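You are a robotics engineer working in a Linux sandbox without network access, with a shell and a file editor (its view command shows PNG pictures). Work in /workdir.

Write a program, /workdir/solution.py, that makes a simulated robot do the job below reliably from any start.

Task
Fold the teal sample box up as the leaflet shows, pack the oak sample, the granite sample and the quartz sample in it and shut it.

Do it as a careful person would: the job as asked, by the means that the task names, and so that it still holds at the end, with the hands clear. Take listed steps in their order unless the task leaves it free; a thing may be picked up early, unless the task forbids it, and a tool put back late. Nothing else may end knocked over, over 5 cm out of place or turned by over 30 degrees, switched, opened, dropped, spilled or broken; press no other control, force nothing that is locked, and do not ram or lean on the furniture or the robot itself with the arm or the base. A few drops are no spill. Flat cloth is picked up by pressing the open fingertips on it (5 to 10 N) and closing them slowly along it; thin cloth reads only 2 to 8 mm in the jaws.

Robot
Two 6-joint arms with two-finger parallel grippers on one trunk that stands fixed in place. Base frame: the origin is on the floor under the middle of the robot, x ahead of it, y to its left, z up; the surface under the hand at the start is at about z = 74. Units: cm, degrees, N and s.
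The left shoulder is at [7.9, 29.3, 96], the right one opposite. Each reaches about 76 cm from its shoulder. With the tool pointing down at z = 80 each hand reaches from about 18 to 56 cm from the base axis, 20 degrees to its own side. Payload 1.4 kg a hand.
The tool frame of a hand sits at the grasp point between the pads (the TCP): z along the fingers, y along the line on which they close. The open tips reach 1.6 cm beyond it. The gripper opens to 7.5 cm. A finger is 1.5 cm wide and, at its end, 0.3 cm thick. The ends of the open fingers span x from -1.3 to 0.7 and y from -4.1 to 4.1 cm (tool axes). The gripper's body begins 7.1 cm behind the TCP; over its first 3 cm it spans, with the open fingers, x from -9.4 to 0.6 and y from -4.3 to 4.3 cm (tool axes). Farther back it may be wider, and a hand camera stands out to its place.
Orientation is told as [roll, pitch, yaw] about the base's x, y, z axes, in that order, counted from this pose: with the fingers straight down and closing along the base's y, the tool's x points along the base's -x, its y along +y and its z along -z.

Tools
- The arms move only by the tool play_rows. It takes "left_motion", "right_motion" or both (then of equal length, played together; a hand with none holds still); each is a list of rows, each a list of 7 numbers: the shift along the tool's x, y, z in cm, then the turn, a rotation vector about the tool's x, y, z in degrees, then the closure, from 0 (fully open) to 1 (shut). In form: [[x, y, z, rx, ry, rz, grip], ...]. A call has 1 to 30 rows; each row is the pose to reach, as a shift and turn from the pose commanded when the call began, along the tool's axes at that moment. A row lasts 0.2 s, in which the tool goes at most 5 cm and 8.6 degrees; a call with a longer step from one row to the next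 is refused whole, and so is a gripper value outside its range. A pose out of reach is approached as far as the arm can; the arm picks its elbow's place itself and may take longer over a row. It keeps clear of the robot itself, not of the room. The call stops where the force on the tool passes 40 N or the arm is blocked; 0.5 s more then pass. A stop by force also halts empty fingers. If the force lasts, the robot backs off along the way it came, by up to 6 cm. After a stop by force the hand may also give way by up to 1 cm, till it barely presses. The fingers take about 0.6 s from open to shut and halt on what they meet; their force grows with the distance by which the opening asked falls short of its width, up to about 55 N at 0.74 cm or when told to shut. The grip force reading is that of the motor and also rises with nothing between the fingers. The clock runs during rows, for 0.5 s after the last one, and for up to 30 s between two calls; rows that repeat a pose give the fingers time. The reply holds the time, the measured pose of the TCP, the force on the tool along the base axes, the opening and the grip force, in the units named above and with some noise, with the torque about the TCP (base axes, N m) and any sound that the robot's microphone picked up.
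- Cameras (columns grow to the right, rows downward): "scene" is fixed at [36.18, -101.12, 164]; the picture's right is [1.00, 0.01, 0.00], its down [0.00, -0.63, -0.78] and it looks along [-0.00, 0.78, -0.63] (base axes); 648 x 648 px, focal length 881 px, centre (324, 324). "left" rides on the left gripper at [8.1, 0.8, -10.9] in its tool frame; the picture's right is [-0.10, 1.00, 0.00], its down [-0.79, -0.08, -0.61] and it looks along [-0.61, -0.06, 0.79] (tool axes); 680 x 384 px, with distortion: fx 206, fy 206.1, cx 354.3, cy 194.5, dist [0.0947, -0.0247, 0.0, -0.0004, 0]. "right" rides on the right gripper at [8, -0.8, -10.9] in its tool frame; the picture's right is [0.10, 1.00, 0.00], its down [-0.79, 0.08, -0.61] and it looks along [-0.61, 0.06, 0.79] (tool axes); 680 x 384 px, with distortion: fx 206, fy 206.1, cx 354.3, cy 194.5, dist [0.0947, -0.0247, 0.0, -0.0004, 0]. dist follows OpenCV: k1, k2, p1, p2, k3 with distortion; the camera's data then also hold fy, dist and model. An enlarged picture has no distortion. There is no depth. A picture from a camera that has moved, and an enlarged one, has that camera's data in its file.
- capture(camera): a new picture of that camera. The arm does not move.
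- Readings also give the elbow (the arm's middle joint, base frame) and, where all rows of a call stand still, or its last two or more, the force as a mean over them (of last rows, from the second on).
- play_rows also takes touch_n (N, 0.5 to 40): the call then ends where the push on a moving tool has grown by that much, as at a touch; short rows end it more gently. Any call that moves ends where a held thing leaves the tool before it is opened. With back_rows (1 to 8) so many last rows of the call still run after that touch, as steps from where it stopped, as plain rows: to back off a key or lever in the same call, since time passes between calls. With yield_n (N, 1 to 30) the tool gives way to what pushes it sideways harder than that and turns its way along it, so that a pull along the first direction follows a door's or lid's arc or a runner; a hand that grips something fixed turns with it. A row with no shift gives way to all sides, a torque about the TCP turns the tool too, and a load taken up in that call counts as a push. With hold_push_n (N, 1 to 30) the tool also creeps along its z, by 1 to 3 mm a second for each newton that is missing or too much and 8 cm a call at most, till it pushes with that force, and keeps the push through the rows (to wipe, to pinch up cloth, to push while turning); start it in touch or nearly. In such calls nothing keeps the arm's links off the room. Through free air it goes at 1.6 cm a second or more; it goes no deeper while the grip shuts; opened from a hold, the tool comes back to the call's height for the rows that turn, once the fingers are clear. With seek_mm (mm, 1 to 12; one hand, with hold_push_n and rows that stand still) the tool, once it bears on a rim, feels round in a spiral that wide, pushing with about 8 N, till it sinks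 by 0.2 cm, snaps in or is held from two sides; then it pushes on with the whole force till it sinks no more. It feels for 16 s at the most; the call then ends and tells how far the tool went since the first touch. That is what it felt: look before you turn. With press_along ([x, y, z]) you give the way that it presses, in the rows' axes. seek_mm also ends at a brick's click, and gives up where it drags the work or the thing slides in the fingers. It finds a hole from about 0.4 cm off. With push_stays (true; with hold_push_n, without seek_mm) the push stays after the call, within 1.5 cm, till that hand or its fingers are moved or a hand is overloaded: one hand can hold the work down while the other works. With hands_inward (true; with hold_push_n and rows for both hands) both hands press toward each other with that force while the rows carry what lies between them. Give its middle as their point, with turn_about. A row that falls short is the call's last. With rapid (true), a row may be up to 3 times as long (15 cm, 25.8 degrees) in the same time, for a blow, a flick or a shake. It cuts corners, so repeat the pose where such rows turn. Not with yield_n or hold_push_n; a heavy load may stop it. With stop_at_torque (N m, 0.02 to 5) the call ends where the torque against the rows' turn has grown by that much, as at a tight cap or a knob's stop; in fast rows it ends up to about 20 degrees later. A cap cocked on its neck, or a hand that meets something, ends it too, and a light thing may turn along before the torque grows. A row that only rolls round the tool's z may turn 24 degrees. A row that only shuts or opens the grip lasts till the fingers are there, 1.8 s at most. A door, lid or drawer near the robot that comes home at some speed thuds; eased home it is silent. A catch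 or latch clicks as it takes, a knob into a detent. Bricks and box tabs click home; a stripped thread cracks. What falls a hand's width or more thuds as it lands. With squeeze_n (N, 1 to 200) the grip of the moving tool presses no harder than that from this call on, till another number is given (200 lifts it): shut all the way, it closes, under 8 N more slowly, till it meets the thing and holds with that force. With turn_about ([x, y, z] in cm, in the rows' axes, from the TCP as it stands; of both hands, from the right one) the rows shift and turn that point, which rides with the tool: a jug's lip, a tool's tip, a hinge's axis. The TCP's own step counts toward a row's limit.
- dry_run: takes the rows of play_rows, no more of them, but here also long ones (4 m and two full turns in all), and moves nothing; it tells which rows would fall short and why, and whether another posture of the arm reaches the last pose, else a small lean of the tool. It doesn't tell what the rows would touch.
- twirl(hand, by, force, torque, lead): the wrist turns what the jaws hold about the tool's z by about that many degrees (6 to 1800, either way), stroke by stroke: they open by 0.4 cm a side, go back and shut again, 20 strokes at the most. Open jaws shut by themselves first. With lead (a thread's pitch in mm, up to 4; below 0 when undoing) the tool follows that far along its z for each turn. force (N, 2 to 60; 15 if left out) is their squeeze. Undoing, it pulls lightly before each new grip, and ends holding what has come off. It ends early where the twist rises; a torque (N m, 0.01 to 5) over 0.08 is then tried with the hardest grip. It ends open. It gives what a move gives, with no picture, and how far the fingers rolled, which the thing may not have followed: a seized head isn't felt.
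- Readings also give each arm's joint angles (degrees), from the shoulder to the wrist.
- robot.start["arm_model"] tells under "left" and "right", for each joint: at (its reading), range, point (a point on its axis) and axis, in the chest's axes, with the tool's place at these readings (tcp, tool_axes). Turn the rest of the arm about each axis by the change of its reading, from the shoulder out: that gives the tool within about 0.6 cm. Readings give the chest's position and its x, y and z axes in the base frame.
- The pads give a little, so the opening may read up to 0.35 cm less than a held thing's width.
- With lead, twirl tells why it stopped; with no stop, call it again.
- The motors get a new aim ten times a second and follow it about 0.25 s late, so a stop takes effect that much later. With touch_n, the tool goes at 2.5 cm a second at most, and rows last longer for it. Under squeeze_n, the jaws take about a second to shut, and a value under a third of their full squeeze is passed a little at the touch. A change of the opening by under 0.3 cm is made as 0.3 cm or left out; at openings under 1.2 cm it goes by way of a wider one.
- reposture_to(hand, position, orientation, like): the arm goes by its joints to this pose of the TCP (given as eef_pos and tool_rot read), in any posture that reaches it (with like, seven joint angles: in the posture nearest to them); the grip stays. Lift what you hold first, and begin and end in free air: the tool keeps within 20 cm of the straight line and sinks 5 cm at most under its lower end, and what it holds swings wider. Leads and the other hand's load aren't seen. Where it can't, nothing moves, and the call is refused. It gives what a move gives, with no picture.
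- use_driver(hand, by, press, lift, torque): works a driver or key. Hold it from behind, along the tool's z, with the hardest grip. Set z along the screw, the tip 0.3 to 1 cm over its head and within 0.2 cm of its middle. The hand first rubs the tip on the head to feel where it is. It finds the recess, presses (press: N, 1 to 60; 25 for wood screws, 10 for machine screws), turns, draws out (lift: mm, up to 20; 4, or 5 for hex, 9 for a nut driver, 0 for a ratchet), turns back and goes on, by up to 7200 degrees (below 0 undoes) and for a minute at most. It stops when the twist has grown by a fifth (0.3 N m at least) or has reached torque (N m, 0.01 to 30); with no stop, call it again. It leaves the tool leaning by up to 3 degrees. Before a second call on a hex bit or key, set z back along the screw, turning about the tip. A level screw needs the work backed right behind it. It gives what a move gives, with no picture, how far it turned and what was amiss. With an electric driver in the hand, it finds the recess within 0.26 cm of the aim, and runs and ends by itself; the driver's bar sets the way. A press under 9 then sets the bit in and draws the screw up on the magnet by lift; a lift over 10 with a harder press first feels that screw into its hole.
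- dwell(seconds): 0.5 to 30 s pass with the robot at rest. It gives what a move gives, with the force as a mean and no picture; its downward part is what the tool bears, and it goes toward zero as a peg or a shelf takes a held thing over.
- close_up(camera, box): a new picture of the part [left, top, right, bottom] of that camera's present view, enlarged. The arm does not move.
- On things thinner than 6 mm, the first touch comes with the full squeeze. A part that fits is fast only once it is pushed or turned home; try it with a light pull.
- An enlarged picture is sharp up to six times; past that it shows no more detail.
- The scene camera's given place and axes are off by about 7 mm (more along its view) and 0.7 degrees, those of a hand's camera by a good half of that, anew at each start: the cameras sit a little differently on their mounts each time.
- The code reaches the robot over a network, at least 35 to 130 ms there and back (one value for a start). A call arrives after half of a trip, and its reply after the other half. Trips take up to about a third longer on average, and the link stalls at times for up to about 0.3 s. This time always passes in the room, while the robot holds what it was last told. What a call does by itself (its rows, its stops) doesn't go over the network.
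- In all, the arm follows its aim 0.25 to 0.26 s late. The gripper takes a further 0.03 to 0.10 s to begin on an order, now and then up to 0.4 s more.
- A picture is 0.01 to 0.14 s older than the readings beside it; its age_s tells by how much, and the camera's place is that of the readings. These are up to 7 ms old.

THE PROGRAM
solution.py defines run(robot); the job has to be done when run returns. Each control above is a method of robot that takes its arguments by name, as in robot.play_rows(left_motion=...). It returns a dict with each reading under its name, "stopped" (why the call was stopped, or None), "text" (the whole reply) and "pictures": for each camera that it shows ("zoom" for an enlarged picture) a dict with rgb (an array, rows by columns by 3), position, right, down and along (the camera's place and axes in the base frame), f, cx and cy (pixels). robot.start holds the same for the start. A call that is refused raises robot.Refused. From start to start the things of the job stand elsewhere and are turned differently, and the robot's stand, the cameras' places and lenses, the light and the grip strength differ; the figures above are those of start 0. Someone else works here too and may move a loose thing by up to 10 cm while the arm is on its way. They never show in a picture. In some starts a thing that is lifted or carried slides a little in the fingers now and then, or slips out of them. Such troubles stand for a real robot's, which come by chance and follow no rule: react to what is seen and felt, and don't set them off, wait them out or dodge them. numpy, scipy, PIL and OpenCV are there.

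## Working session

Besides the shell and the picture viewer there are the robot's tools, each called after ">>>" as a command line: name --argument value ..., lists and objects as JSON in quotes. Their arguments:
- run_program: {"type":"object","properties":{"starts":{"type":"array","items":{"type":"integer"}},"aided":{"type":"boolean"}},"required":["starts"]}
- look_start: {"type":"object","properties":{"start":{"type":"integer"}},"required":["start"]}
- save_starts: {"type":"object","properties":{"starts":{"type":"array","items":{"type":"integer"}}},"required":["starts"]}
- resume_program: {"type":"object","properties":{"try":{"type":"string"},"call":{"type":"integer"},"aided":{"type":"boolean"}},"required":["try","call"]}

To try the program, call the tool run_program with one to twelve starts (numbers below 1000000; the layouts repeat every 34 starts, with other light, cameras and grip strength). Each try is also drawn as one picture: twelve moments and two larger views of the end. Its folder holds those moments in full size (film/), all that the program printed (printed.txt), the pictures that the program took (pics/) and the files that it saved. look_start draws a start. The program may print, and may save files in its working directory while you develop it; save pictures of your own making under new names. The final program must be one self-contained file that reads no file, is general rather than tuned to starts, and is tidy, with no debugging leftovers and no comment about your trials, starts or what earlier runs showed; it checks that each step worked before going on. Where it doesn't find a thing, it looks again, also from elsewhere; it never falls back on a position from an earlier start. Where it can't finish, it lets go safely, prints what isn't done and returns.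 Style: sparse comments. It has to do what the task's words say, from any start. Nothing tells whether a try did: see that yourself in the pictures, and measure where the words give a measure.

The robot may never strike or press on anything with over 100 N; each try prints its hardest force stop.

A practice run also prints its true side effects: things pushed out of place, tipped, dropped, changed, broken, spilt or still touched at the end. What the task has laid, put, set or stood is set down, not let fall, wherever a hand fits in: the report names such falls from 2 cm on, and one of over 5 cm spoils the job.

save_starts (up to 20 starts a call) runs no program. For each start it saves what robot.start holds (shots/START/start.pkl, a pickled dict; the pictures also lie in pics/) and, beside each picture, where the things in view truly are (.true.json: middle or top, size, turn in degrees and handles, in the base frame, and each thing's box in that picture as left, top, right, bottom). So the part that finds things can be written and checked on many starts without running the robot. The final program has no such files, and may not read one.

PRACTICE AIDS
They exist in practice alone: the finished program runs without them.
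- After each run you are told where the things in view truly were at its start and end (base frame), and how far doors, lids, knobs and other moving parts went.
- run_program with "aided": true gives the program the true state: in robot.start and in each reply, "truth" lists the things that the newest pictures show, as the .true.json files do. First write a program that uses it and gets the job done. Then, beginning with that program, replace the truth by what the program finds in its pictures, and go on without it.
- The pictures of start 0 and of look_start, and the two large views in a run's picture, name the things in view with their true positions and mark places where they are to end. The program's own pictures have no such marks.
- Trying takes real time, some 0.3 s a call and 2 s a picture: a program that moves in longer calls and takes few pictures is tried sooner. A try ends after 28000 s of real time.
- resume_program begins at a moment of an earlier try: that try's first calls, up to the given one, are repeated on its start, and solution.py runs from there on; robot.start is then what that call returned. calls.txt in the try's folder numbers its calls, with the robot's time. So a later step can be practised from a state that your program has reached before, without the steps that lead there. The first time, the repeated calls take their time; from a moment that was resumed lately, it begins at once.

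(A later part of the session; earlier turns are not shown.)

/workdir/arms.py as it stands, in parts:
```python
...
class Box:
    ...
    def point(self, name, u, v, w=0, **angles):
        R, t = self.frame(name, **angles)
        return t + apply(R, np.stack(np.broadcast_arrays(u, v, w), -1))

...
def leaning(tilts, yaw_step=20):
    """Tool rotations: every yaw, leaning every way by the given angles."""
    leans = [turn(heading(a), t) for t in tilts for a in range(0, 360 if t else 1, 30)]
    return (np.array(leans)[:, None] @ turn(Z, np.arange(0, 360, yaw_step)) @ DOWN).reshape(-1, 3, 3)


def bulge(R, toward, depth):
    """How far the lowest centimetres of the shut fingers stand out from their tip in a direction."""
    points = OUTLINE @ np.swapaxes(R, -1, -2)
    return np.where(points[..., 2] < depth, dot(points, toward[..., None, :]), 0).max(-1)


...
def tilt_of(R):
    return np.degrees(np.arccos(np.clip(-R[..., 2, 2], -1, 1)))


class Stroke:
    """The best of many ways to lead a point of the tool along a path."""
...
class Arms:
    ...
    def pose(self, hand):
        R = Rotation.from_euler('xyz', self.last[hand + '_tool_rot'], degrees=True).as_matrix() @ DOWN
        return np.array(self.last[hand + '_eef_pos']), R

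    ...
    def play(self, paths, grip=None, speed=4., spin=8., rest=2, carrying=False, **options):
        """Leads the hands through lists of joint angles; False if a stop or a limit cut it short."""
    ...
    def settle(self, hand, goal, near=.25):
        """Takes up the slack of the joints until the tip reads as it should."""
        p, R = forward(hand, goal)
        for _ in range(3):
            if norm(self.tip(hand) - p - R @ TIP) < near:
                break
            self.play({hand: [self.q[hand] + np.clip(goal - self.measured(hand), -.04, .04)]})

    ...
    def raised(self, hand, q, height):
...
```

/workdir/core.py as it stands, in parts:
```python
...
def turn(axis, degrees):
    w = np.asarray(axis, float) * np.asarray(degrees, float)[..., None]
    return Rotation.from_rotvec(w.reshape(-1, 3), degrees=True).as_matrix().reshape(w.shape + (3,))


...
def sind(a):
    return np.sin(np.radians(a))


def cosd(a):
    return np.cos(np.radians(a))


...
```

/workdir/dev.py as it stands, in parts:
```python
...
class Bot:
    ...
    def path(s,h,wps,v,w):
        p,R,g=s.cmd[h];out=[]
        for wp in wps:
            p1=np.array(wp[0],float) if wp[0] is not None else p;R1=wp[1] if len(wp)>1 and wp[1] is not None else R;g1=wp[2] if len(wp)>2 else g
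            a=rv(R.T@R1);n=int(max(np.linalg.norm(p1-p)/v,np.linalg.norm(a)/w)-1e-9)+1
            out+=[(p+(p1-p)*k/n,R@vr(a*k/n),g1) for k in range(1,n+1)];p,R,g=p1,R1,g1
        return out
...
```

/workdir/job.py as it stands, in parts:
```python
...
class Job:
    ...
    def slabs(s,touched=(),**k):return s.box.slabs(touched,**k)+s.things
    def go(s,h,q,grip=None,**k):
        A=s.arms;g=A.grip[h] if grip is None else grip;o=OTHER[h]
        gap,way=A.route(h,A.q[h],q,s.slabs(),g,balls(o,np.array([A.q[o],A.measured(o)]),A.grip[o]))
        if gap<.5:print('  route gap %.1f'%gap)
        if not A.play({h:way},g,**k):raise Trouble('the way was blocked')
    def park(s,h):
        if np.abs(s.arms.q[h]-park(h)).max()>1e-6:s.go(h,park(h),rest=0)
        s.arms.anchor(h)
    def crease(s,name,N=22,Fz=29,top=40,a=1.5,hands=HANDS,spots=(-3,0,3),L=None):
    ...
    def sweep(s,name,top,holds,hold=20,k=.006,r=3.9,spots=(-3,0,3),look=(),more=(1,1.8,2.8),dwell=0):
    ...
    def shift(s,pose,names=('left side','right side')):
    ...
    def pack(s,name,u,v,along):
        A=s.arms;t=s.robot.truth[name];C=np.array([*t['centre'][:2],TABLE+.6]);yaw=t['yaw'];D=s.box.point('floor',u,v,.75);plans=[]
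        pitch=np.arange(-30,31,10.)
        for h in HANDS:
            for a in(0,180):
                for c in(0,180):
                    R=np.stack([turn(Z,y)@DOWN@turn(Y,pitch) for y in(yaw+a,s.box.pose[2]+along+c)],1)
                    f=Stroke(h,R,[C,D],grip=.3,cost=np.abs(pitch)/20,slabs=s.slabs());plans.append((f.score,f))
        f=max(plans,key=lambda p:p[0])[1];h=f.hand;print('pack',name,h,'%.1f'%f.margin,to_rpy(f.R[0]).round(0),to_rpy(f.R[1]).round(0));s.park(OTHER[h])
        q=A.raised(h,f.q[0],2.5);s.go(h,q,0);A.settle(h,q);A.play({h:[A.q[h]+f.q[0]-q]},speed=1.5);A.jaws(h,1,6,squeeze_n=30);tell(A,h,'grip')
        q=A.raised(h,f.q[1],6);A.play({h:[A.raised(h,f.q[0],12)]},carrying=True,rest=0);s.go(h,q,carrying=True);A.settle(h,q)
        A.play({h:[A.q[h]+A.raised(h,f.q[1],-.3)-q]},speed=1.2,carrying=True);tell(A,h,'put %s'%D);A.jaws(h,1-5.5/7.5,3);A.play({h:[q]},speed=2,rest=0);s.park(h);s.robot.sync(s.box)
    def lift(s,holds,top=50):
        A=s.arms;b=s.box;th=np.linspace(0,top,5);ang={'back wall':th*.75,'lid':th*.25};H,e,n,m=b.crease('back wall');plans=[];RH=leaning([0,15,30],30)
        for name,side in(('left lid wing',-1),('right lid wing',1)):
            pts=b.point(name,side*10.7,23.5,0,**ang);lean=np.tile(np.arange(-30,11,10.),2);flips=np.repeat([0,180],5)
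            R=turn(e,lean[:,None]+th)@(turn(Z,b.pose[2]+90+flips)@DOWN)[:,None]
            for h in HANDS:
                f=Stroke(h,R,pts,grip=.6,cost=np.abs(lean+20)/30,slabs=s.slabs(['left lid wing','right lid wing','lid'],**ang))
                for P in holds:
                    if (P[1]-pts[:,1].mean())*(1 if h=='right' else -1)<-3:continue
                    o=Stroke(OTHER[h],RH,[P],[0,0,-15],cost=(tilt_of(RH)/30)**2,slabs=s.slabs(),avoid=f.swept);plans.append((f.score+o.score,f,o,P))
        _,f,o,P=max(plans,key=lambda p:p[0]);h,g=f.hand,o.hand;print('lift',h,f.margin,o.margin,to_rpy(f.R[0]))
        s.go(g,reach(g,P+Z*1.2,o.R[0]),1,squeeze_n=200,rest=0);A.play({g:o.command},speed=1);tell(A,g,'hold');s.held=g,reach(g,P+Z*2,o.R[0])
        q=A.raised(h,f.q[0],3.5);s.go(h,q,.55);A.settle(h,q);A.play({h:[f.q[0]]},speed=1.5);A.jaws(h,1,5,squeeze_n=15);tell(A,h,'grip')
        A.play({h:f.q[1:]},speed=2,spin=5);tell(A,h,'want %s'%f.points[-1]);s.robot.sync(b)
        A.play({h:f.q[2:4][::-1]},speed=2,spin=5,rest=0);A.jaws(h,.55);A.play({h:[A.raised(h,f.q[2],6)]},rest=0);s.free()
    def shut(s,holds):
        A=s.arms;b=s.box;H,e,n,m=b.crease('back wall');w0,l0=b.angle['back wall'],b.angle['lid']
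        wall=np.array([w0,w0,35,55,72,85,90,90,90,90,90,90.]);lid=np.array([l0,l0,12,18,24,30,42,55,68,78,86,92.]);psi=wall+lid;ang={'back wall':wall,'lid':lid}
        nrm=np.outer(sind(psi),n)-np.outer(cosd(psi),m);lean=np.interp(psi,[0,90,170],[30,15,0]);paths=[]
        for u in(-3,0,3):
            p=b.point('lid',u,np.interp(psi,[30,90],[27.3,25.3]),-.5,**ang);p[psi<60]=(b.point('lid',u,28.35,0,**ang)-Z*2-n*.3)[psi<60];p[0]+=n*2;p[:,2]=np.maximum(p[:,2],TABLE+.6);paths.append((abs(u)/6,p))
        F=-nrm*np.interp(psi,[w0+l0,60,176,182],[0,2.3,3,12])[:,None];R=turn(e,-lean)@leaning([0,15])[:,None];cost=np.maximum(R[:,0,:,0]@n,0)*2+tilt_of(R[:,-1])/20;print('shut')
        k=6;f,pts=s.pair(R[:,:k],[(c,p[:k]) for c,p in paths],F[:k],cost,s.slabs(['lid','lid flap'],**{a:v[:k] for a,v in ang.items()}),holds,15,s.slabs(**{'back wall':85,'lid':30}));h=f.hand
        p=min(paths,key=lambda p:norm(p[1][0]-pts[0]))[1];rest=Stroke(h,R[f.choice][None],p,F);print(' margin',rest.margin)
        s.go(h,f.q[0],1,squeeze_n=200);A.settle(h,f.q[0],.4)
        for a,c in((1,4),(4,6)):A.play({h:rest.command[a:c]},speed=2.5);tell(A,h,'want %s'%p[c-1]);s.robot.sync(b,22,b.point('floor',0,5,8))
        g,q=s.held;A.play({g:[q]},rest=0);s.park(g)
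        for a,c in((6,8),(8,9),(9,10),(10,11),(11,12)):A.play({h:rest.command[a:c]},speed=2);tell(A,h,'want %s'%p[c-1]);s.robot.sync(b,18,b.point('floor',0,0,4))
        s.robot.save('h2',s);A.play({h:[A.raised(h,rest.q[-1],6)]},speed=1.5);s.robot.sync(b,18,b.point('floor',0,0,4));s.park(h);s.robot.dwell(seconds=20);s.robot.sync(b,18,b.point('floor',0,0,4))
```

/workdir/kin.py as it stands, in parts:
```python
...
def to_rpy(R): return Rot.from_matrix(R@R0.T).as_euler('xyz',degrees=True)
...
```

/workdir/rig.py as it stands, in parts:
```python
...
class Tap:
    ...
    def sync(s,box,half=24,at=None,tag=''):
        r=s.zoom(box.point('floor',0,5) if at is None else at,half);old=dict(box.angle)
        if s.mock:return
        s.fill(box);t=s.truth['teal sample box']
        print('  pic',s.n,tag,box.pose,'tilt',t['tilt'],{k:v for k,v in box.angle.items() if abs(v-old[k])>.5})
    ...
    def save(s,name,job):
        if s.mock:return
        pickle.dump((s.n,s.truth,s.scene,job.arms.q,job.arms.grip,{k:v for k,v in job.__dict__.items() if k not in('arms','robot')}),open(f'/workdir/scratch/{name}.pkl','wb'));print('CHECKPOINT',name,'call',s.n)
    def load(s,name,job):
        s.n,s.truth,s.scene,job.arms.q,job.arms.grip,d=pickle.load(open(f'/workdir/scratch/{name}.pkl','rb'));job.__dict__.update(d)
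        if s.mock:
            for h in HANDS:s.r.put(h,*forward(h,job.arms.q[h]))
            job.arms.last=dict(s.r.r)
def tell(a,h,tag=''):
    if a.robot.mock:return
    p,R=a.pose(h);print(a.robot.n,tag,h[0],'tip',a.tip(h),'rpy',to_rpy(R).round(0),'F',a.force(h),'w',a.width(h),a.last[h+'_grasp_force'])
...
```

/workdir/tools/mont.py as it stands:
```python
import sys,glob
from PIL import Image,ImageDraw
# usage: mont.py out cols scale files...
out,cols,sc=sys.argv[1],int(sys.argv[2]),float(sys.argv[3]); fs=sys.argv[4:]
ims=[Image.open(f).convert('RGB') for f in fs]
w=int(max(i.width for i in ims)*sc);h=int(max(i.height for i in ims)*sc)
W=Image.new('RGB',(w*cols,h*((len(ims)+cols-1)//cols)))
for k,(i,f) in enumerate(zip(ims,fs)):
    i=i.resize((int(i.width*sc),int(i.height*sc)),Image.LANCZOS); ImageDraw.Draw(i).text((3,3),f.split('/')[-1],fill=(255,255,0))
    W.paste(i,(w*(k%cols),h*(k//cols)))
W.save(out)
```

View /workdir/scratch/m.png

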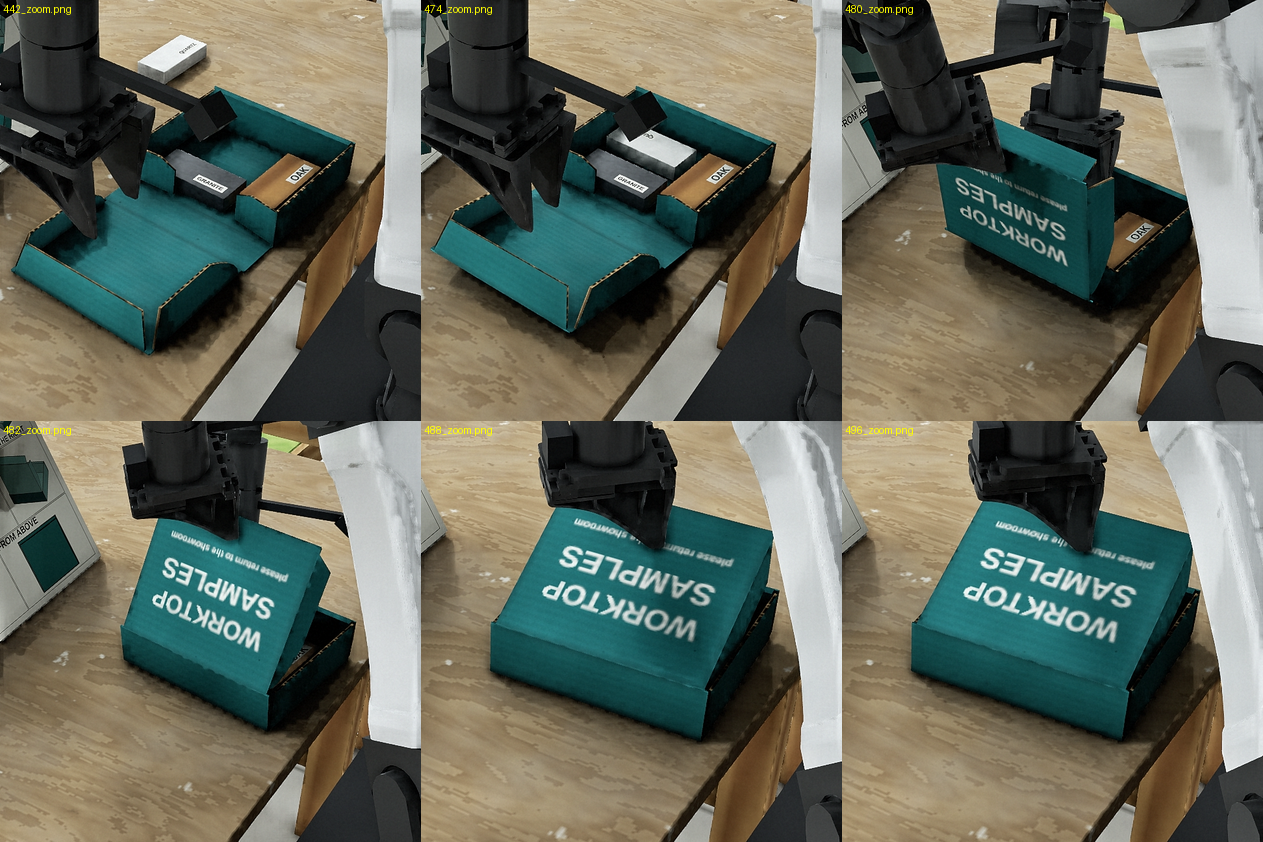

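```bash
cd /workdir
sed -i "s/k=6;f,pts=s.pair/k=5;f,pts=s.pair/; s/for a,c in((1,4),(4,6)):A.play/for a,c in((1,4),):A.play/; s/for a,c in((6,8),(8,9),(9,10)/for a,c in((4,6),(6,9),(9,10)/" job.py
cat > solution.py <<'E'
import sys;sys.path.insert(0,'/workdir')
from job import *
def run(robot):
    robot=Tap(robot);j=Job(robot);robot.load('h1',j);b=j.box;A=j.arms
    j.shut([b.point('floor',u,-3.4,2.15) for u in(0,4)])
E
python rig.py 2 | tail -3
```

```text
 pair left [41.  27.1 74.9] [-20.  20.  36.] margin 2.3 holder [37.  -5.9 76.3] [13.  7.  1.] 2.3
 margin 2.682519516690533
mock done 0 s
```

>>> resume_program --try "050_start2" --call 409 --aided true

```text
start 2: the program ran to its end; ended at 933 s after 23 calls; force stops 0; side effects: none; picture: runs/051_start2/film.png
truly, at the start (base frame, cm): teal sample box middle [38.0, 2.9, 74.1], turned 4.0 degrees; oak sample middle [39.7, 46.0, 75.0], turned 92.0 degrees; teal sample box inside top [37.9, 3.1, 74.3], turned 4.0 degrees; granite sample middle [36.8, -26.3, 75.0], turned 143.0 degrees; quartz sample middle [57.8, -21.0, 75.0], turned -96.0 degrees; teal sample box left front ear middle [26.6, -8.6, 74.1], turned to -0.0 degrees (shut 90.0, open 0.0); teal sample box left back ear middle [25.2, 12.6, 74.1], turned to 0.0 degrees (shut 90.0, open 0.0); teal sample box back wall middle [37.2, 13.5, 74.1], turned to -0.0 degrees (shut 90.0, open 0.0); teal sample box inner wall middle [39.1, -13.2, 74.1], turned to -0.0 degrees (shut 90.0, open 0.0); teal sample box wall top middle [38.9, -10.4, 74.1], turned to -0.0 degrees (shut 90.0, open 0.0); teal sample box front wall middle [38.7, -7.7, 74.1], turned to -0.0 degrees (shut 90.0, open 0.0); teal sample box left side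 middle [25.9, 2.1, 74.1], turned to 0.0 degrees (shut 90.0, open 0.0); teal sample box left lid wing middle [25.4, 23.2, 74.1], turned to 0.0 degrees (shut 90.0, open 0.0); teal sample box lid middle [36.5, 23.6, 74.1], turned to 0.0 degrees (shut 90.0, open 0.0); teal sample box right back ear middle [49.3, 14.3, 74.1], turned to 0.0 degrees (shut 90.0, open 0.0); teal sample box right lid wing middle [47.6, 24.7, 74.1], turned to 0.0 degrees (shut 90.0, open 0.0)
truly, at the end (base frame, cm): teal sample box middle [37.4, -2.5, 74.1], turned -7.0 degrees; oak sample middle [32.1, -2.3, 75.3], turned -97.0 degrees; teal sample box inside top [37.5, -2.3, 74.3], turned -7.0 degrees; granite sample middle [40.6, 1.6, 75.3], turned 174.0 degrees; quartz sample middle [40.4, -5.6, 75.3], turned -7.0 degrees; teal sample box lid flap middle [39.2, 12.5, 91.7], turned to 102.1 degrees (shut 90.0, open 0.0); teal sample box left lid wing middle [29.8, 11.4, 85.2], turned to 89.6 degrees (shut 90.0, open 0.0); teal sample box lid middle [39.2, 12.0, 84.3], turned to 34.8 degrees (shut 90.0, open 0.0); teal sample box wall top middle [36.5, -10.3, 79.0], turned to 92.3 degrees (shut 90.0, open 0.0); teal sample box front wall middle [36.5, -10.6, 76.6], turned to 89.4 degrees (shut 90.0, open 0.0); teal sample box inner wall middle [36.6, -9.9, 76.6], turned to 86.9 degrees (shut 90.0, open 0.0); teal sample box right lid wing middle [47.8, 9.3, 85.2], turned to 100.9 degrees (shut 90.0, open 0.0); teal sample box back wall middle [38.6, 7.6, 75.6], turned to 36.0 degrees (shut 90.0, open 0.0); teal sample box left back ear middle [31.5, 5.9, 76.6], turned to 94.2 degrees (shut 90.0, open 0.0); teal sample box right back ear middle [45.1, 4.2, 76.5], turned to 94.4 degrees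 (shut 90.0, open 0.0); teal sample box left side middle [27.8, -1.4, 76.6], turned to 89.5 degrees (shut 90.0, open 0.0)
truly, parts that move: teal sample box left front ear turns from 90 (shut) to 0 (open) degrees: -0 at the start, -0 to -0 on the way, -0 at the end; teal sample box left back ear turns from 90 (shut) to 0 (open) degrees: 0 at the start, 0 to 100.3 on the way, 94.2 at the end; teal sample box back wall turns from 90 (shut) to 0 (open) degrees: -0 at the start, -0 to 90.6 on the way, 36 at the end; teal sample box inner wall turns from 90 (shut) to 0 (open) degrees: -0 at the start, -0 to 86.9 on the way, 86.9 at the end; teal sample box wall top turns from 90 (shut) to 0 (open) degrees: -0 at the start, -0 to 92.3 on the way, 92.3 at the end; teal sample box front wall turns from 90 (shut) to 0 (open) degrees: -0 at the start, -0 to 89.4 on the way, 89.4 at the end; teal sample box left side turns from 90 (shut) to 0 (open) degrees: 0 at the start, 0 to 89.6 on the way, 89.5 at the end; teal sample box left lid wing turns from 90 (shut) to 0 (open) degrees: 0 at the start, 0 to 98.3 on the way, 89.6 at the end
shut
 pair left [41.  27.1 74.9] [-20.  20.  36.] margin 2.3 holder [37.  -5.9 76.3] [13.  7.  1.] 2.3
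411 hold r tip [37.  -6.8 76.1] rpy [11.  7.  1.] F [-0.7 -1.1 13.8] w 0.0 39.0
 margin 2.682519516690533
414 want [39.3 12.6 90.3] l tip [39.2 12.  89.9] rpy [-14.  15.  38.] F [ 0.5  1.  -0.7] w 0.0 42.0
  pic 415  [37.4 -2.5 -7. ] tilt 0 {'lid': 35.8}
418 want [37.9  1.3 90.3] l tip [37.8  0.7 90.6] rpy [-9.  9. 39.] F [-1.6  1.7 -0.1] w 0.0 42.0
  pic 419  [37.4 -2.5 -7. ] tilt 0 {'back wall': 83.3, 'lid': 34.5}
420 want [37.  -5.5 84.1] l tip [37.  -5.7 84.2] rpy [-3.  2. 40.] F [-1.5  1.1  1. ] w 0.0 42.7
  pic 421  [37.4 -2.5 -7. ] tilt 0 {'back wall': 90.6, 'lid': 66.0}
422 want [36.9 -6.2 82.1] l tip [36.9 -6.3 82.1] rpy [-1.  1. 40.] F [-1.   1.1  0.8] w 0.0 42.1
  pic 423  [37.4 -2.5 -7. ] tilt 0 {'lid': 76.0}
424 want [36.9 -6.5 80.4] l tip [36.8 -6.4 80.9] rpy [-0.  1. 40.] F [-0.7  2.1  6.8] w 0.0 42.0
  pic 425  [37.4 -2.5 -7. ] tilt 0 {'lid': 80.9}
426 want [36.9 -6.6 79.1] l tip [36.8 -6.3 80.8] rpy [-0.  0. 40.] F [-0.8  2.  16.9] w 0.0 42.2
  pic 427  [37.4 -2.5 -7. ] tilt 0 {}
CHECKPOINT h2 call 427
  pic 429  [37.4 -2.5 -7. ] tilt 0 {'back wall': 88.4, 'lid': 70.3}
  pic 432  [37.4 -2.5 -7. ] tilt 0 {'left back ear': 94.2, 'back wall': 36.0, 'lid': 34.8, 'lid flap': 102.1}
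```

```bash
cd /workdir
sed -i "s/def lift(s,holds,top=50):/def lift(s,holds,top=50,wings=(('left lid wing',-1),('right lid wing',1))):/; s/for name,side in(('left lid wing',-1),('right lid wing',1)):/for name,side in wings:/" job.py
cat > solution.py <<'E'
import sys;sys.path.insert(0,'/workdir')
from job import *
def run(robot):
    robot=Tap(robot);j=Job(robot);robot.load('h0',j);b=j.box;A=j.arms
    holds=[b.point('floor',u,-3.4,2.15) for u in(0,4)]
    j.lift(holds,60,[('right lid wing',1)])
    if robot.mock:b.angle.update({'back wall':14,'lid':2})
    j.shut(holds)
E
python rig.py 2 | tail -4
```

```text
shut
 pair left [41.  26.6 77.6] [-19.  20.  37.] margin 2.3 holder [37.  -5.9 76.3] [13.  7.  1.] 2.3
 margin 4.457967293127514
mock done 1 s
```

>>> resume_program --try "050_start2" --call 394 --aided true

```text
start 2: the program ran to its end; ended at 936 s after 39 calls; force stops 0; side effects: none; picture: runs/052_start2/film.png
truly, at the start (base frame, cm): teal sample box middle [38.0, 2.9, 74.1], turned 4.0 degrees; oak sample middle [39.7, 46.0, 75.0], turned 92.0 degrees; teal sample box inside top [37.9, 3.1, 74.3], turned 4.0 degrees; granite sample middle [36.8, -26.3, 75.0], turned 143.0 degrees; quartz sample middle [57.8, -21.0, 75.0], turned -96.0 degrees; teal sample box left front ear middle [26.6, -8.6, 74.1], turned to -0.0 degrees (shut 90.0, open 0.0); teal sample box left back ear middle [25.2, 12.6, 74.1], turned to 0.0 degrees (shut 90.0, open 0.0); teal sample box back wall middle [37.2, 13.5, 74.1], turned to -0.0 degrees (shut 90.0, open 0.0); teal sample box inner wall middle [39.1, -13.2, 74.1], turned to -0.0 degrees (shut 90.0, open 0.0); teal sample box wall top middle [38.9, -10.4, 74.1], turned to -0.0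 degrees (shut 90.0, open 0.0); teal sample box front wall middle [38.7, -7.7, 74.1], turned to -0.0 degrees (shut 90.0, open 0.0); teal sample box left side middle [25.9, 2.1, 74.1], turned to 0.0 degrees (shut 90.0, open 0.0); teal sample box left lid wing middle [25.4, 23.2, 74.1], turned to 0.0 degrees (shut 90.0, open 0.0); teal sample box lid middle [36.5, 23.6, 74.1], turned to 0.0 degrees (shut 90.0, open 0.0); teal sample box right back ear middle [49.3, 14.3, 74.1], turned to 0.0 degrees (shut 90.0, open 0.0); teal sample box right lid wing middle [47.6, 24.7, 74.1], turned to 0.0 degrees (shut 90.0, open 0.0)
truly, at the end (base frame, cm): teal sample box middle [37.4, -2.5, 74.1], turned -7.0 degrees; oak sample middle [32.1, -2.3, 75.3], turned -97.0 degrees; teal sample box inside top [37.4, -2.3, 74.3], turned -7.0 degrees; granite sample middle [40.6, 1.6, 75.3], turned 174.0 degrees; quartz sample middle [40.5, -5.6, 75.3], turned -7.0 degrees; teal sample box lid flap middle [39.1, 11.9, 91.8], turned to 102.5 degrees (shut 90.0, open 0.0); teal sample box left lid wing middle [30.0, 11.1, 85.2], turned to 98.0 degrees (shut 90.0, open 0.0); teal sample box lid middle [39.1, 11.7, 84.4], turned to 37.4 degrees (shut 90.0, open 0.0); teal sample box wall top middle [36.5, -10.3, 79.0], turned to 92.3 degrees (shut 90.0, open 0.0); teal sample box front wall middle [36.5, -10.6, 76.6], turned to 89.4 degrees (shut 90.0, open 0.0); teal sample box inner wall middle [36.6, -9.9, 76.6], turned to 86.9 degrees (shut 90.0, open 0.0); teal sample box right lid wing middle [47.9, 9.0, 85.2], turned to 92.2 degrees (shut 90.0, open 0.0); teal sample box back wall middle [38.6, 7.6, 75.6], turned to 35.9 degrees (shut 90.0, open 0.0); teal sample box left back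 ear middle [31.5, 6.0, 76.6], turned to 91.6 degrees (shut 90.0, open 0.0); teal sample box right back ear middle [45.1, 4.3, 76.5], turned to 94.8 degrees (shut 90.0, open 0.0); teal sample box left side middle [27.8, -1.4, 76.6], turned to 90.1 degrees (shut 90.0, open 0.0)
truly, parts that move: teal sample box left front ear turns from 90 (shut) to 0 (open) degrees: -0 at the start, -0 to -0 on the way, -0 at the end; teal sample box left back ear turns from 90 (shut) to 0 (open) degrees: 0 at the start, 0 to 101.1 on the way, 91.6 at the end; teal sample box back wall turns from 90 (shut) to 0 (open) degrees: -0 at the start, -0 to 90.7 on the way, 35.9 at the end; teal sample box inner wall turns from 90 (shut) to 0 (open) degrees: -0 at the start, -0 to 86.9 on the way, 86.9 at the end; teal sample box wall top turns from 90 (shut) to 0 (open) degrees: -0 at the start, -0 to 92.3 on the way, 92.3 at the end; teal sample box front wall turns from 90 (shut) to 0 (open) degrees: -0 at the start, -0 to 89.4 on the way, 89.4 at the end; teal sample box left side turns from 90 (shut) to 0 (open) degrees: 0 at the start, 0 to 90.1 on the way, 90.1 at the end; teal sample box left lid wing turns from 90 (shut) to 0 (open) degrees: 0 at the start, 0 to 98.3 on the way, 98 at the end
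lift left -1.4300394689263025 2.8247753857502778 [-0. 30. 83.]
396 hold r tip [36.2 -6.3 76.2] rpy [  2.  -1. 119.] F [-0.5 -0.2 15.2] w 0.0 39.0
400 grip l tip [49.1 19.6 76.3] rpy [-0. 31. 83.] F [-0.8  0.   1.6] w 0.25 22.7
  !! 401 ['left hand out of reach, approached as far as the arm can: row 16 (row 16: joint 4 at its end (1 is at the shoulder); short by 0.9 cm and 3.0 degrees)'] None [1.0, 0.9, 1.4] [-0.2, -0.3, 17.3]
401 want [48.2 11.9 87.4] l tip [48.4 12.6 87.1] rpy [  0. -25.  83.] F [1.  0.9 1.4] w 0.25 23.2
  pic 402  [37.4 -2.5 -7. ] tilt 0 {'back wall': 33.6, 'lid': 21.1, 'right lid wing': 90.9}
  pic 411  [37.4 -2.5 -7. ] tilt 0 {'back wall': 7.1, 'lid': 7.0, 'right lid wing': 92.2}
shut
 pair left [41.  26.8 76.5] [-20.  20.  37.] margin 2.3 holder [37.  -5.9 76.3] [  8. -13.  -1.] 2.3
413 hold r tip [35.9 -6.9 76. ] rpy [  5. -11.  -0.] F [-0.2 -0.5 14.8] w 0.0 38.7
 margin 4.319096585628046
415 want [39.3 12.6 90.3] l tip [39.3 12.  89.9] rpy [-13.  15.  38.] F [ 0.5  0.9 -1.1] w 0.0 37.3
  pic 416  [37.4 -2.5 -7. ] tilt 0 {'back wall': 46.9, 'lid': 31.9}
419 want [37.9  1.3 90.3] l tip [37.7  0.7 90.7] rpy [-9.  9. 39.] F [-1.   1.1 -0.2] w 0.0 36.7
  pic 420  [37.4 -2.5 -7. ] tilt 0 {'back wall': 87.0, 'lid': 29.5}
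421 want [37.  -5.5 84.1] l tip [37.  -5.7 84.2] rpy [-3.  2. 40.] F [-1.2  1.4  0.7] w 0.0 36.8
  pic 422  [37.4 -2.5 -7. ] tilt 0 {'back wall': 90.7, 'lid': 66.2}
423 want [36.9 -6.2 82.1] l tip [36.9 -6.3 82. ] rpy [-1.  1. 40.] F [-1.5  1.6  0.7] w 0.0 37.2
  pic 424  [37.4 -2.5 -7. ] tilt 0 {'lid': 76.6}
425 want [36.9 -6.5 80.4] l tip [36.8 -6.5 80.3] rpy [ 0.  1. 40.] F [-0.8  1.4  1. ] w 0.0 37.2
  pic 426  [37.4 -2.5 -7. ] tilt 0 {'lid': 84.2}
427 want [36.9 -6.6 79.1] l tip [36.9 -6.1 78.4] rpy [ 1. -1. 40.] F [ 0.1 -0.3  9.8] w 0.0 37.3
  pic 428  [37.4 -2.5 -7. ] tilt 0 {'left side': 90.1, 'left back ear': 101.1, 'lid': 92.3}
CHECKPOINT h2 call 428
  pic 430  [37.4 -2.5 -7. ] tilt 0 {'left back ear': 96.6, 'back wall': 86.2, 'lid': 74.0}
  pic 433  [37.4 -2.5 -7. ] tilt 0 {'left back ear': 91.6, 'right back ear': 94.8, 'back wall': 35.9, 'lid': 37.4, 'lid flap': 102.5}
```

```bash
cd /workdir
python - <<'E'
s=open('job.py').read()
a=s.index("    def shut(")
s=s[:a]+'''    def shut(s):
        A=s.arms;b=s.box;H,e,n,m=b.crease('back wall');w0,l0=b.angle['back wall'],b.angle['lid']
        wall=np.array([w0,w0,30,50,70,85,90,90,90,90,90,90.]);lid=np.array([l0,l0,16,26,30,32,42,55,68,78,82,92.]);psi=wall+lid;ang={'back wall':wall,'lid':lid}
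        nrm=np.outer(sind(psi),n)-np.outer(cosd(psi),m);lean=np.interp(psi,[0,90,170],[30,20,20]);plans=[]
        F=-nrm*np.interp(psi,[w0+l0,60,150,168,172,182],[0,1.5,2.5,5,7,14])[:,None];R=turn(e,-lean)@leaning([0,15])[:,None];cost=np.maximum(R[:,0,:,0]@n,0)*2+tilt_of(R[:,-1])/30;print('shut')
        O=np.array([(a,f,t) for a in(25,35) for f in(90,-90) for t in(-20,-10,0,10,20)],float);RB=turn(e,O[:,0])@turn(n,O[:,2])@turn(Z,b.pose[2]+90+O[:,1])@DOWN
        for h in HANDS:
            for u in(-4,0,4):
                p=b.point('lid',u,np.interp(psi,[60,130],[26,22]),-.5,**ang);p[psi<60]=(b.point('lid',u,28.35,0,**ang)-Z*2-n*.3)[psi<60];p[0]+=n*2;p[:,2]=np.maximum(p[:,2],TABLE+.6)
                f=Stroke(h,R,p,F,cost=cost+abs(u)/10,slabs=s.slabs(['lid','lid flap'],**ang))
                for x in(-5,0,5):
                    P=b.point('floor',x,-6.4,5.9);o=Stroke(OTHER[h],RB,[P,P-n*4+Z],[-n*-2,0*n],cost=abs(O[:,2])/20+abs(x)/10,slabs=s.slabs(['wall top','front wall','inner wall']),avoid=(f.swept[0][:-1],f.swept[1][:-1]));plans.append((f.score+o.score,f,o))
        _,f,o=max(plans,key=lambda p:p[0]);h,g=f.hand,o.hand;p=f.points;print(h,f.margin,to_rpy(f.R[-1]),p[-1],o.margin,to_rpy(o.R[0]),o.points[0])
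        s.go(g,o.q[0],1,squeeze_n=200);A.settle(g,o.q[0],.2);tell(A,g,'horn')
        s.go(h,f.q[0],1,squeeze_n=200);A.settle(h,f.q[0],.4)
        for a,c in((1,8),(8,9),(9,10),(10,11)):A.play({h:f.command[a:c]},speed=2);tell(A,h,'want %s'%p[c-1]);tell(A,g);s.robot.sync(b,16,b.point('floor',0,-2,4))
        A.play({g:o.q[1:]},speed=1.5,rest=0);s.park(g);s.robot.sync(b,16,b.point('floor',0,-2,4))
        A.play({h:f.command[-1:]},speed=1);tell(A,h,'want %s'%p[-1]);s.robot.sync(b,16,b.point('floor',0,-2,4))
        s.robot.save('h2',s);A.play({h:[A.raised(h,f.q[-1],6)]},speed=1.5);s.robot.sync(b,18,b.point('floor',0,0,4));s.park(h);s.robot.dwell(seconds=20);s.robot.sync(b,18,b.point('floor',0,0,4))
'''
s=s.replace("s.go(h,q,carrying=True);A.settle(h,q)","s.go(h,q,carrying=True);A.settle(h,q,.15)")
open('job.py','w').write(s)
E
cat > solution.py <<'E'
import sys;sys.path.insert(0,'/workdir')
from job import *
def run(robot):
    robot=Tap(robot);j=Job(robot);robot.load('g4',j);b=j.box;A=j.arms
    fl=lambda us,vs:[b.point('floor',u,v,.15) for u in us for v in vs]
    j.sweep('lid flap',125,fl((-4,0,4),(15,18)),k=.005,spots=(-2,0,2),more=(1,1.2,1.5),hold=16)
    j.shift((38,-2,-5))
    j.pack('oak sample',-5.5,.3,90);j.pack('granite sample',0,.3,90);j.pack('quartz sample',5.5,.3,90)
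    j.lift([b.point('floor',0,v,2.15) for v in(-2,0)],60)
    if robot.mock:b.angle.update({'back wall':8,'lid':5})
    robot.save('h1',j)
    j.shut()
E
python rig.py 2 | tail -9
```

```text
 pair left [44.3 25.2 74.1] [-12.  10.  39.] margin 2.5 holder [37.5  7.5 74.3] [0. 0. 0.] 2.0
shift right side left margin 2.1
pack oak sample left 1.3 [-0.  0. 92.] [  0.  -0. -95.]
pack granite sample right 2.2 [  0.  -0. -37.] [-0.  0. 85.]
pack quartz sample right 1.3 [  0.   0. -96.] [-0.  0. 85.]
lift left 2.056818102705339 2.0737869706921277 [  0. -30. -95.]
shut
left 1.8151879307339127 [-8.7 18.1 58.6] [37.9 -2.8 79.2] 3.4705508089370642 [25.  0. -5.] [37.4 -8.4 80.1]
mock done 2 s
```

>>> resume_program --try "049_start2" --call 334 --aided true

```text
start 2: the program ran to its end; ended at 925 s after 99 calls; force stops 0; side effects: none; picture: runs/053_start2/film.png
truly, at the start (base frame, cm): teal sample box middle [38.0, 2.9, 74.1], turned 4.0 degrees; oak sample middle [39.7, 46.0, 75.0], turned 92.0 degrees; teal sample box inside top [37.9, 3.1, 74.3], turned 4.0 degrees; granite sample middle [36.8, -26.3, 75.0], turned 143.0 degrees; quartz sample middle [57.8, -21.0, 75.0], turned -96.0 degrees; teal sample box left front ear middle [26.6, -8.6, 74.1], turned to -0.0 degrees (shut 90.0, open 0.0); teal sample box left back ear middle [25.2, 12.6, 74.1], turned to 0.0 degrees (shut 90.0, open 0.0); teal sample box back wall middle [37.2, 13.5, 74.1], turned to -0.0 degrees (shut 90.0, open 0.0); teal sample box inner wall middle [39.1, -13.2, 74.1], turned to -0.0 degrees (shut 90.0, open 0.0); teal sample box wall top middle [38.9, -10.4, 74.1], turned to -0.0 degrees (shut 90.0, open 0.0); teal sample box front wall middle [38.7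, -7.7, 74.1], turned to -0.0 degrees (shut 90.0, open 0.0); teal sample box left side middle [25.9, 2.1, 74.1], turned to 0.0 degrees (shut 90.0, open 0.0); teal sample box left lid wing middle [25.4, 23.2, 74.1], turned to 0.0 degrees (shut 90.0, open 0.0); teal sample box lid middle [36.5, 23.6, 74.1], turned to 0.0 degrees (shut 90.0, open 0.0); teal sample box right back ear middle [49.3, 14.3, 74.1], turned to 0.0 degrees (shut 90.0, open 0.0); teal sample box right lid wing middle [47.6, 24.7, 74.1], turned to 0.0 degrees (shut 90.0, open 0.0)
truly, at the end (base frame, cm): teal sample box middle [37.6, -2.1, 74.1], turned -8.0 degrees; oak sample middle [31.7, -1.6, 75.3], turned -96.0 degrees; teal sample box inside top [37.6, -1.9, 74.3], turned -8.0 degrees; granite sample middle [37.6, -0.9, 75.3], turned -97.0 degrees; quartz sample middle [43.2, -1.5, 75.3], turned 83.0 degrees; teal sample box lid middle [39.0, 7.8, 85.3], turned to 53.4 degrees (shut 90.0, open 0.0); teal sample box lid flap middle [38.7, 6.1, 94.8], turned to -6.7 degrees (shut 90.0, open 0.0); teal sample box left lid wing middle [29.6, 7.1, 85.2], turned to 89.3 degrees (shut 90.0, open 0.0); teal sample box wall top middle [36.6, -9.8, 79.0], turned to 92.3 degrees (shut 90.0, open 0.0); teal sample box front wall middle [36.5, -10.2, 76.6], turned to 89.4 degrees (shut 90.0, open 0.0); teal sample box inner wall middle [36.6, -9.5, 76.6], turned to 86.9 degrees (shut 90.0, open 0.0); teal sample box left back ear middle [31.8, 6.7, 76.6], turned to 88.6 degrees (shut 90.0, open 0.0); teal sample box back wall middle [38.9, 7.7, 76.0], turned to 47.9 degrees (shut 90.0, open 0.0); teal sample box right lid wing middle [47.5, 4.7, 85.2], turned to 100.1 degrees (shut 90.0, open 0.0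); teal sample box right back ear middle [45.5, 4.8, 76.6], turned to 89.3 degrees (shut 90.0, open 0.0); teal sample box left side middle [28.0, -0.8, 76.6], turned to 89.5 degrees (shut 90.0, open 0.0)
truly, parts that move: teal sample box left front ear turns from 90 (shut) to 0 (open) degrees: -0 at the start, -0 to -0 on the way, -0 at the end; teal sample box left back ear turns from 90 (shut) to 0 (open) degrees: 0 at the start, 0 to 100.7 on the way, 88.6 at the end; teal sample box back wall turns from 90 (shut) to 0 (open) degrees: -0 at the start, -0.1 to 90.9 on the way, 47.9 at the end; teal sample box inner wall turns from 90 (shut) to 0 (open) degrees: -0 at the start, -0 to 86.9 on the way, 86.9 at the end; teal sample box wall top turns from 90 (shut) to 0 (open) degrees: -0 at the start, -0 to 92.4 on the way, 92.3 at the end; teal sample box front wall turns from 90 (shut) to 0 (open) degrees: -0 at the start, -0 to 89.4 on the way, 89.4 at the end; teal sample box left side turns from 90 (shut) to 0 (open) degrees: 0 at the start, 0 to 89.6 on the way, 89.5 at the end; teal sample box left lid wing turns from 90 (shut) to 0 (open) degrees: 0 at the start, 0 to 168.9 on the way, 89.3 at the end
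ip [ 57.7 -21.   74.2] rpy [ -0.  -0. -96.] F [-0.7 -0.3  0.7] w 4.59 26.3
392 put [42.9 -2.6 74.9] r tip [43.3 -2.2 76.3] rpy [-1. -1. 84.] F [ 0.2  0.3 -2.1] w 4.59 26.1
  pic 396  [37.4 -2.3 -6. ] tilt 0 {}
lift left 2.0602423635815708 2.0979861380299747 [ -0. -30. -96.]
398 hold r tip [36.8 -5.5 75.9] rpy [ 10.   6. -29.] F [-0.4 -1.2 15.3] w 0.0 42.3
402 grip l tip [30.8 22.1 75.9] rpy [ -0. -30. -96.] F [0.1 0.6 2.1] w 0.25 26.3
403 want [30.1 14.1 87.4] l tip [30.6 14.5 87.6] rpy [  1.  30. -97.] F [1.  2.2 0. ] w 0.25 26.0
  pic 404  [37.5 -2.3 -6. ] tilt 0 {'back wall': 34.6, 'lid': 24.1, 'left lid wing': 90.0}
  pic 411  [37.5 -2.3 -6. ] tilt 0 {'back wall': 7.6, 'lid': 6.1, 'left lid wing': 88.8}
CHECKPOINT h1 call 411
shut
left 2.1567504142164244 [-8.4 18.2 58.6] [37.4 -3.1 79.2] 3.470550808937063 [25. -0. -6.] [36.8 -8.7 80.1]
413 horn r tip [36.8 -8.7 80.1] rpy [25. -0. -6.] F [0.1 0.1 0.5] w 0.0 42.5
416 want [37.6 -1.2 84.6] l tip [37.2 -1.3 85.3] rpy [-9. 19. 58.] F [-0.8  1.5  2.5] w 0.0 38.9
416  r tip [36.7 -8.7 80. ] rpy [25. -0. -6.] F [ 0.1 -0.6  0.2] w 0.0 42.6
  pic 417  [37.5 -2.6 -8. ] tilt 0 {'back wall': 90.9, 'lid': 46.5}
418 want [37.5 -2.3 82.9] l tip [37.1 -2.  84.3] rpy [-8. 20. 58.] F [-1.2  4.3  7.9] w 0.0 38.7
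418  r tip [36.3 -9.9 79.1] rpy [22.  1. -7.] F [ 0.4 -4.  -2.1] w 0.0 42.0
  pic 419  [37.5 -2.6 -8. ] tilt 0 {'lid': 52.9, 'lid flap': 65.6}
420 want [37.4 -2.8 81.4] l tip [37.1 -2.  83.3] rpy [-8. 19. 59.] F [-1.7  7.4 13.1] w 0.0 38.2
420  r tip [ 36.2 -10.7  78.9] rpy [21.  1. -8.] F [-0.8 -7.5 -0.2] w 0.0 42.1
  pic 421  [37.5 -2.6 -8. ] tilt 0 {'left back ear': 89.7, 'right back ear': 91.1, 'back wall': 83.7, 'lid': 67.0, 'lid flap': 40.0}
422 want [37.4 -2.9 80.8] l tip [37.1 -2.7 80.7] rpy [-8. 18. 59.] F [-0.3  0.9  6.2] w 0.0 38.3
422  r tip [ 36.3 -10.2  79. ] rpy [22.  1. -7.] F [ 0.1 -4.8 -0.1] w 0.0 41.9
  pic 423  [37.6 -2.1 -8. ] tilt 0 {'back wall': 86.4, 'lid': 81.9, 'right lid wing': 100.1, 'lid flap': -49.8}
  pic 426  [37.6 -2.1 -8. ] tilt 0 {'lid': 85.1, 'lid flap': -7.7}
427 want [37.4 -3.1 79.2] l tip [37.  -1.9 78.7] rpy [-6. 16. 59.] F [-1.   1.7 14.6] w 0.0 38.2
  pic 428  [37.6 -2.1 -8. ] tilt 0 {'back wall': 87.5, 'lid': 92.6, 'lid flap': -26.6}
CHECKPOINT h2 call 428
  pic 430  [37.6 -2.1 -8. ] tilt 0 {'back wall': 83.7, 'lid': 66.9, 'lid flap': -7.5}
  pic 433  [37.6 -2.1 -8. ] tilt 0 {'left back ear': 88.6, 'right back ear': 89.3, 'back wall': 47.9, 'lid': 53.4, 'lid flap': -6.7}
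```

```bash
cd /workdir; head -18 runs/053_start2/printed.txt | cut -c1-200; cd runs/053_start2/pics; python /workdir/tools/mont.py /workdir/scratch/m.png 3 0.65 $(ls *_zoom.png | sed -n '9p;10p;11p')
```

```text
sweep lid flap
 pair left [44.3 25.2 74.1] [-12.  10.  39.] margin 2.5 holder [37.5  7.5 74.3] [0. 0. 0.] 2.0
336 hold r tip [37.2  6.9 74.1] rpy [-2.  1.  0.] F [-0.9 -1.3 15.9] w 0.0 39.2
339 down l tip [44.4 25.2 74.3] rpy [-12.  10.  39.] F [-0.3  0.1  0.3] w 0.0 41.3
340 125 want [41.8 18.7 76.9] [2.1 5.4 8.2] l tip [40.9 18.3 76. ] rpy [-11.  12.  38.] F [1.6 2.6 1.7] w 0.0 41.9
  pic 341  [ 32.1  -6.5 -21. ] tilt 0 {'lid flap': 137.7}
  pic 346  [ 32.1  -6.5 -21. ] tilt 0 {'lid flap': 75.6}
shift right side left margin 2.1
348 grip l tip [42.6 -6.2 76.8] rpy [   0.  -10. -111.] F [-0.4  0.2  0.7] w 0.25 22.8
  pic 353  [37.6 -2.4 -6. ] tilt 0 {'right side': 90.2}
pack oak sample left 1.3 [-0.  0. 92.] [  0.  -0. -96.]
359 grip l tip [39.9 46.2 74.8] rpy [-0. -0. 92.] F [0.2 0.  1.1] w 4.56 25.6
363 put [32.2 -1.5 74.9] l tip [32.6 -2.3 75.6] rpy [  1.  -1. -96.] F [-0.1  0.1  3.6] w 4.56 27.4
  pic 367  [37.4 -2.3 -6. ] tilt 0 {}
pack granite sample right 2.2 [  0.  -0. -37.] [-0. -0. 84.]
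372 grip r tip [ 37.  -26.3  74.6] rpy [ -0.  -0. -37.] F [-0.1 -0.1  1.3] w 4.59 27.1
378 put [37.4 -2.  74.9] r tip [37.8 -1.7 75.8] rpy [-0. -1. 84.] F [-0.1 -0.  -1.8] w 4.59 26.9
  pic 382  [37.4 -2.3 -6. ] tilt 0 {}
```

View /workdir/scratch/m.png

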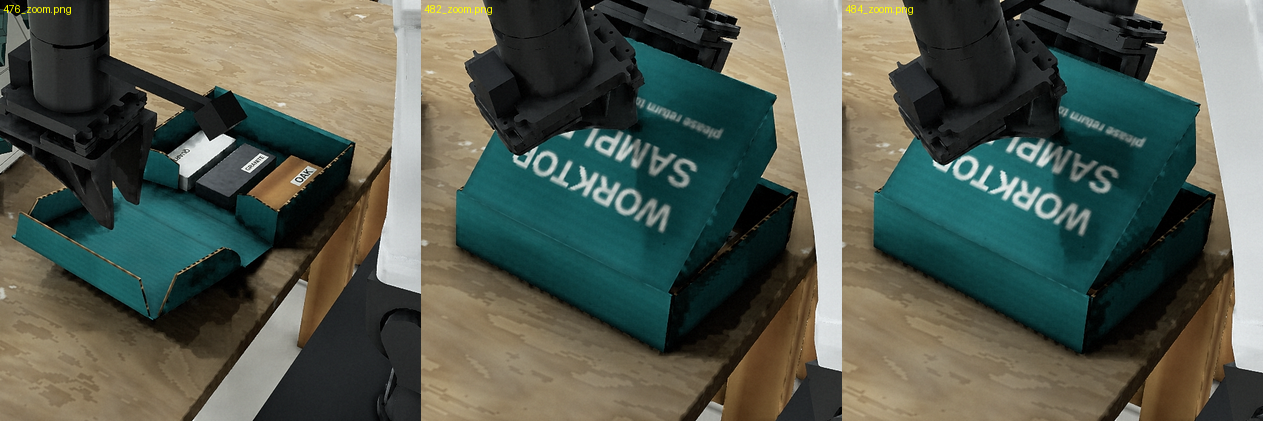

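```bash
cd /workdir
python - <<'E'
s=open('job.py').read()
a=s.index("    def shut(")
s=s[:a]+'''    def shut(s):
        A=s.arms;b=s.box;H,e,n,m=b.crease('back wall');w0,l0,f0=b.angle['back wall'],b.angle['lid'],b.angle['lid flap']
        wall=np.array([w0,w0,30,50,70,85,90,90,90,90,90,90.]);lid=np.array([l0,l0,16,26,30,32,42,55,65,75,82,92.]);psi=wall+lid;ang={'back wall':wall,'lid':lid}
        nrm=np.outer(sind(psi),n)-np.outer(cosd(psi),m);lean=np.interp(psi,[0,90,170],[30,20,20]);plans=[]
        F=-nrm*np.interp(psi,[w0+l0,60,155,165,172,182],[0,1.5,2.5,4,6,14])[:,None];R=turn(e,-lean)@leaning([0,15])[:,None];cost=np.maximum(R[:,0,:,0]@n,0)*2+tilt_of(R[:,-1])/30;print('shut')
        RB=turn(e,30)@leaning([0,15]);RB=RB[RB[:,:,0]@n>-.3];cb=bulge(RB,n,3)+tilt_of(RB)/30
        tuck={'back wall':90,'lid':np.array([65,65,65,75,79,79.]),'lid flap':np.array([f0,f0,112,108,104,104])}
        for h in HANDS:
            for u in(-4,0,4):
                p=b.point('lid',u,np.interp(psi,[60,130],[26,22]),-.5,**ang);p[psi<60]=(b.point('lid',u,28.35,0,**ang)-Z*2-n*.3)[psi<60];p[0]+=n*2;p[:,2]=np.maximum(p[:,2],TABLE+.6)
                f=Stroke(h,R,p,F,cost=cost+abs(u)/10,slabs=s.slabs(['lid','lid flap'],**ang))
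                for x in(-4,0,4):
                    P=b.point('lid flap',x,28.35+np.array([2.4,2.4,2.4,2.2,1.8,1.8]),-.5,**tuck);P[0]-=n*2.5;P[-1]+=Z-n*3
                    o=Stroke(OTHER[h],RB,P,np.outer([0,0,3,3,3,0],n),cost=cb+abs(x)/10,slabs=s.slabs(['wall top','front wall','inner wall','lid flap','lid'],**tuck),avoid=(f.swept[0][8:-1],f.swept[1][8:-1]));plans.append((f.score+o.score,f,o))
        _,f,o=max(plans,key=lambda p:p[0]);h,g=f.hand,o.hand;p=f.points;print(h,f.margin,to_rpy(f.R[-1]),p[-1],o.margin,to_rpy(o.R[0]),o.points[0])
        look=lambda:s.robot.sync(b,16,b.point('floor',0,-2,4))
        s.go(h,f.q[0],1,squeeze_n=200);A.settle(h,f.q[0],.4)
        A.play({h:f.command[1:9]},speed=2);tell(A,h,'want %s'%p[8]);look()
        s.go(g,o.q[0],1,squeeze_n=200);A.settle(g,o.q[0],.2);A.play({g:o.command[1:3]},speed=1);tell(A,g,'want %s'%o.points[2]);look()
        for i in(0,1):A.play({h:[f.command[9+i]],g:[o.command[3+i]]},speed=.6);tell(A,h,'want %s'%p[9+i]);tell(A,g,'want %s'%o.points[3+i]);look()
        A.play({g:o.q[-1:]},speed=1.5,rest=0);s.park(g);look()
        A.play({h:f.command[-1:]},speed=1);tell(A,h,'want %s'%p[-1]);look()
        s.robot.save('h2',s);A.play({h:[A.raised(h,f.q[-1],6)]},speed=1.5);look();s.park(h);s.robot.dwell(seconds=20);look()
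'''
open('job.py','w').write(s)
E
cat > solution.py <<'E'
import sys;sys.path.insert(0,'/workdir')
from job import *
def run(robot):
    robot=Tap(robot);j=Job(robot);robot.load('h1',j);b=j.box;A=j.arms
    j.shut()
E
python rig.py 2 | tail -9
```

```text
shut
left 2.1567504142164244 [-8.4 18.2 58.6] [37.4 -3.1 79.2] 2.206901322526488 [ 26.6  -6.1 -25.1] [ 36.4 -12.4  84. ]
mock done 3 s
```

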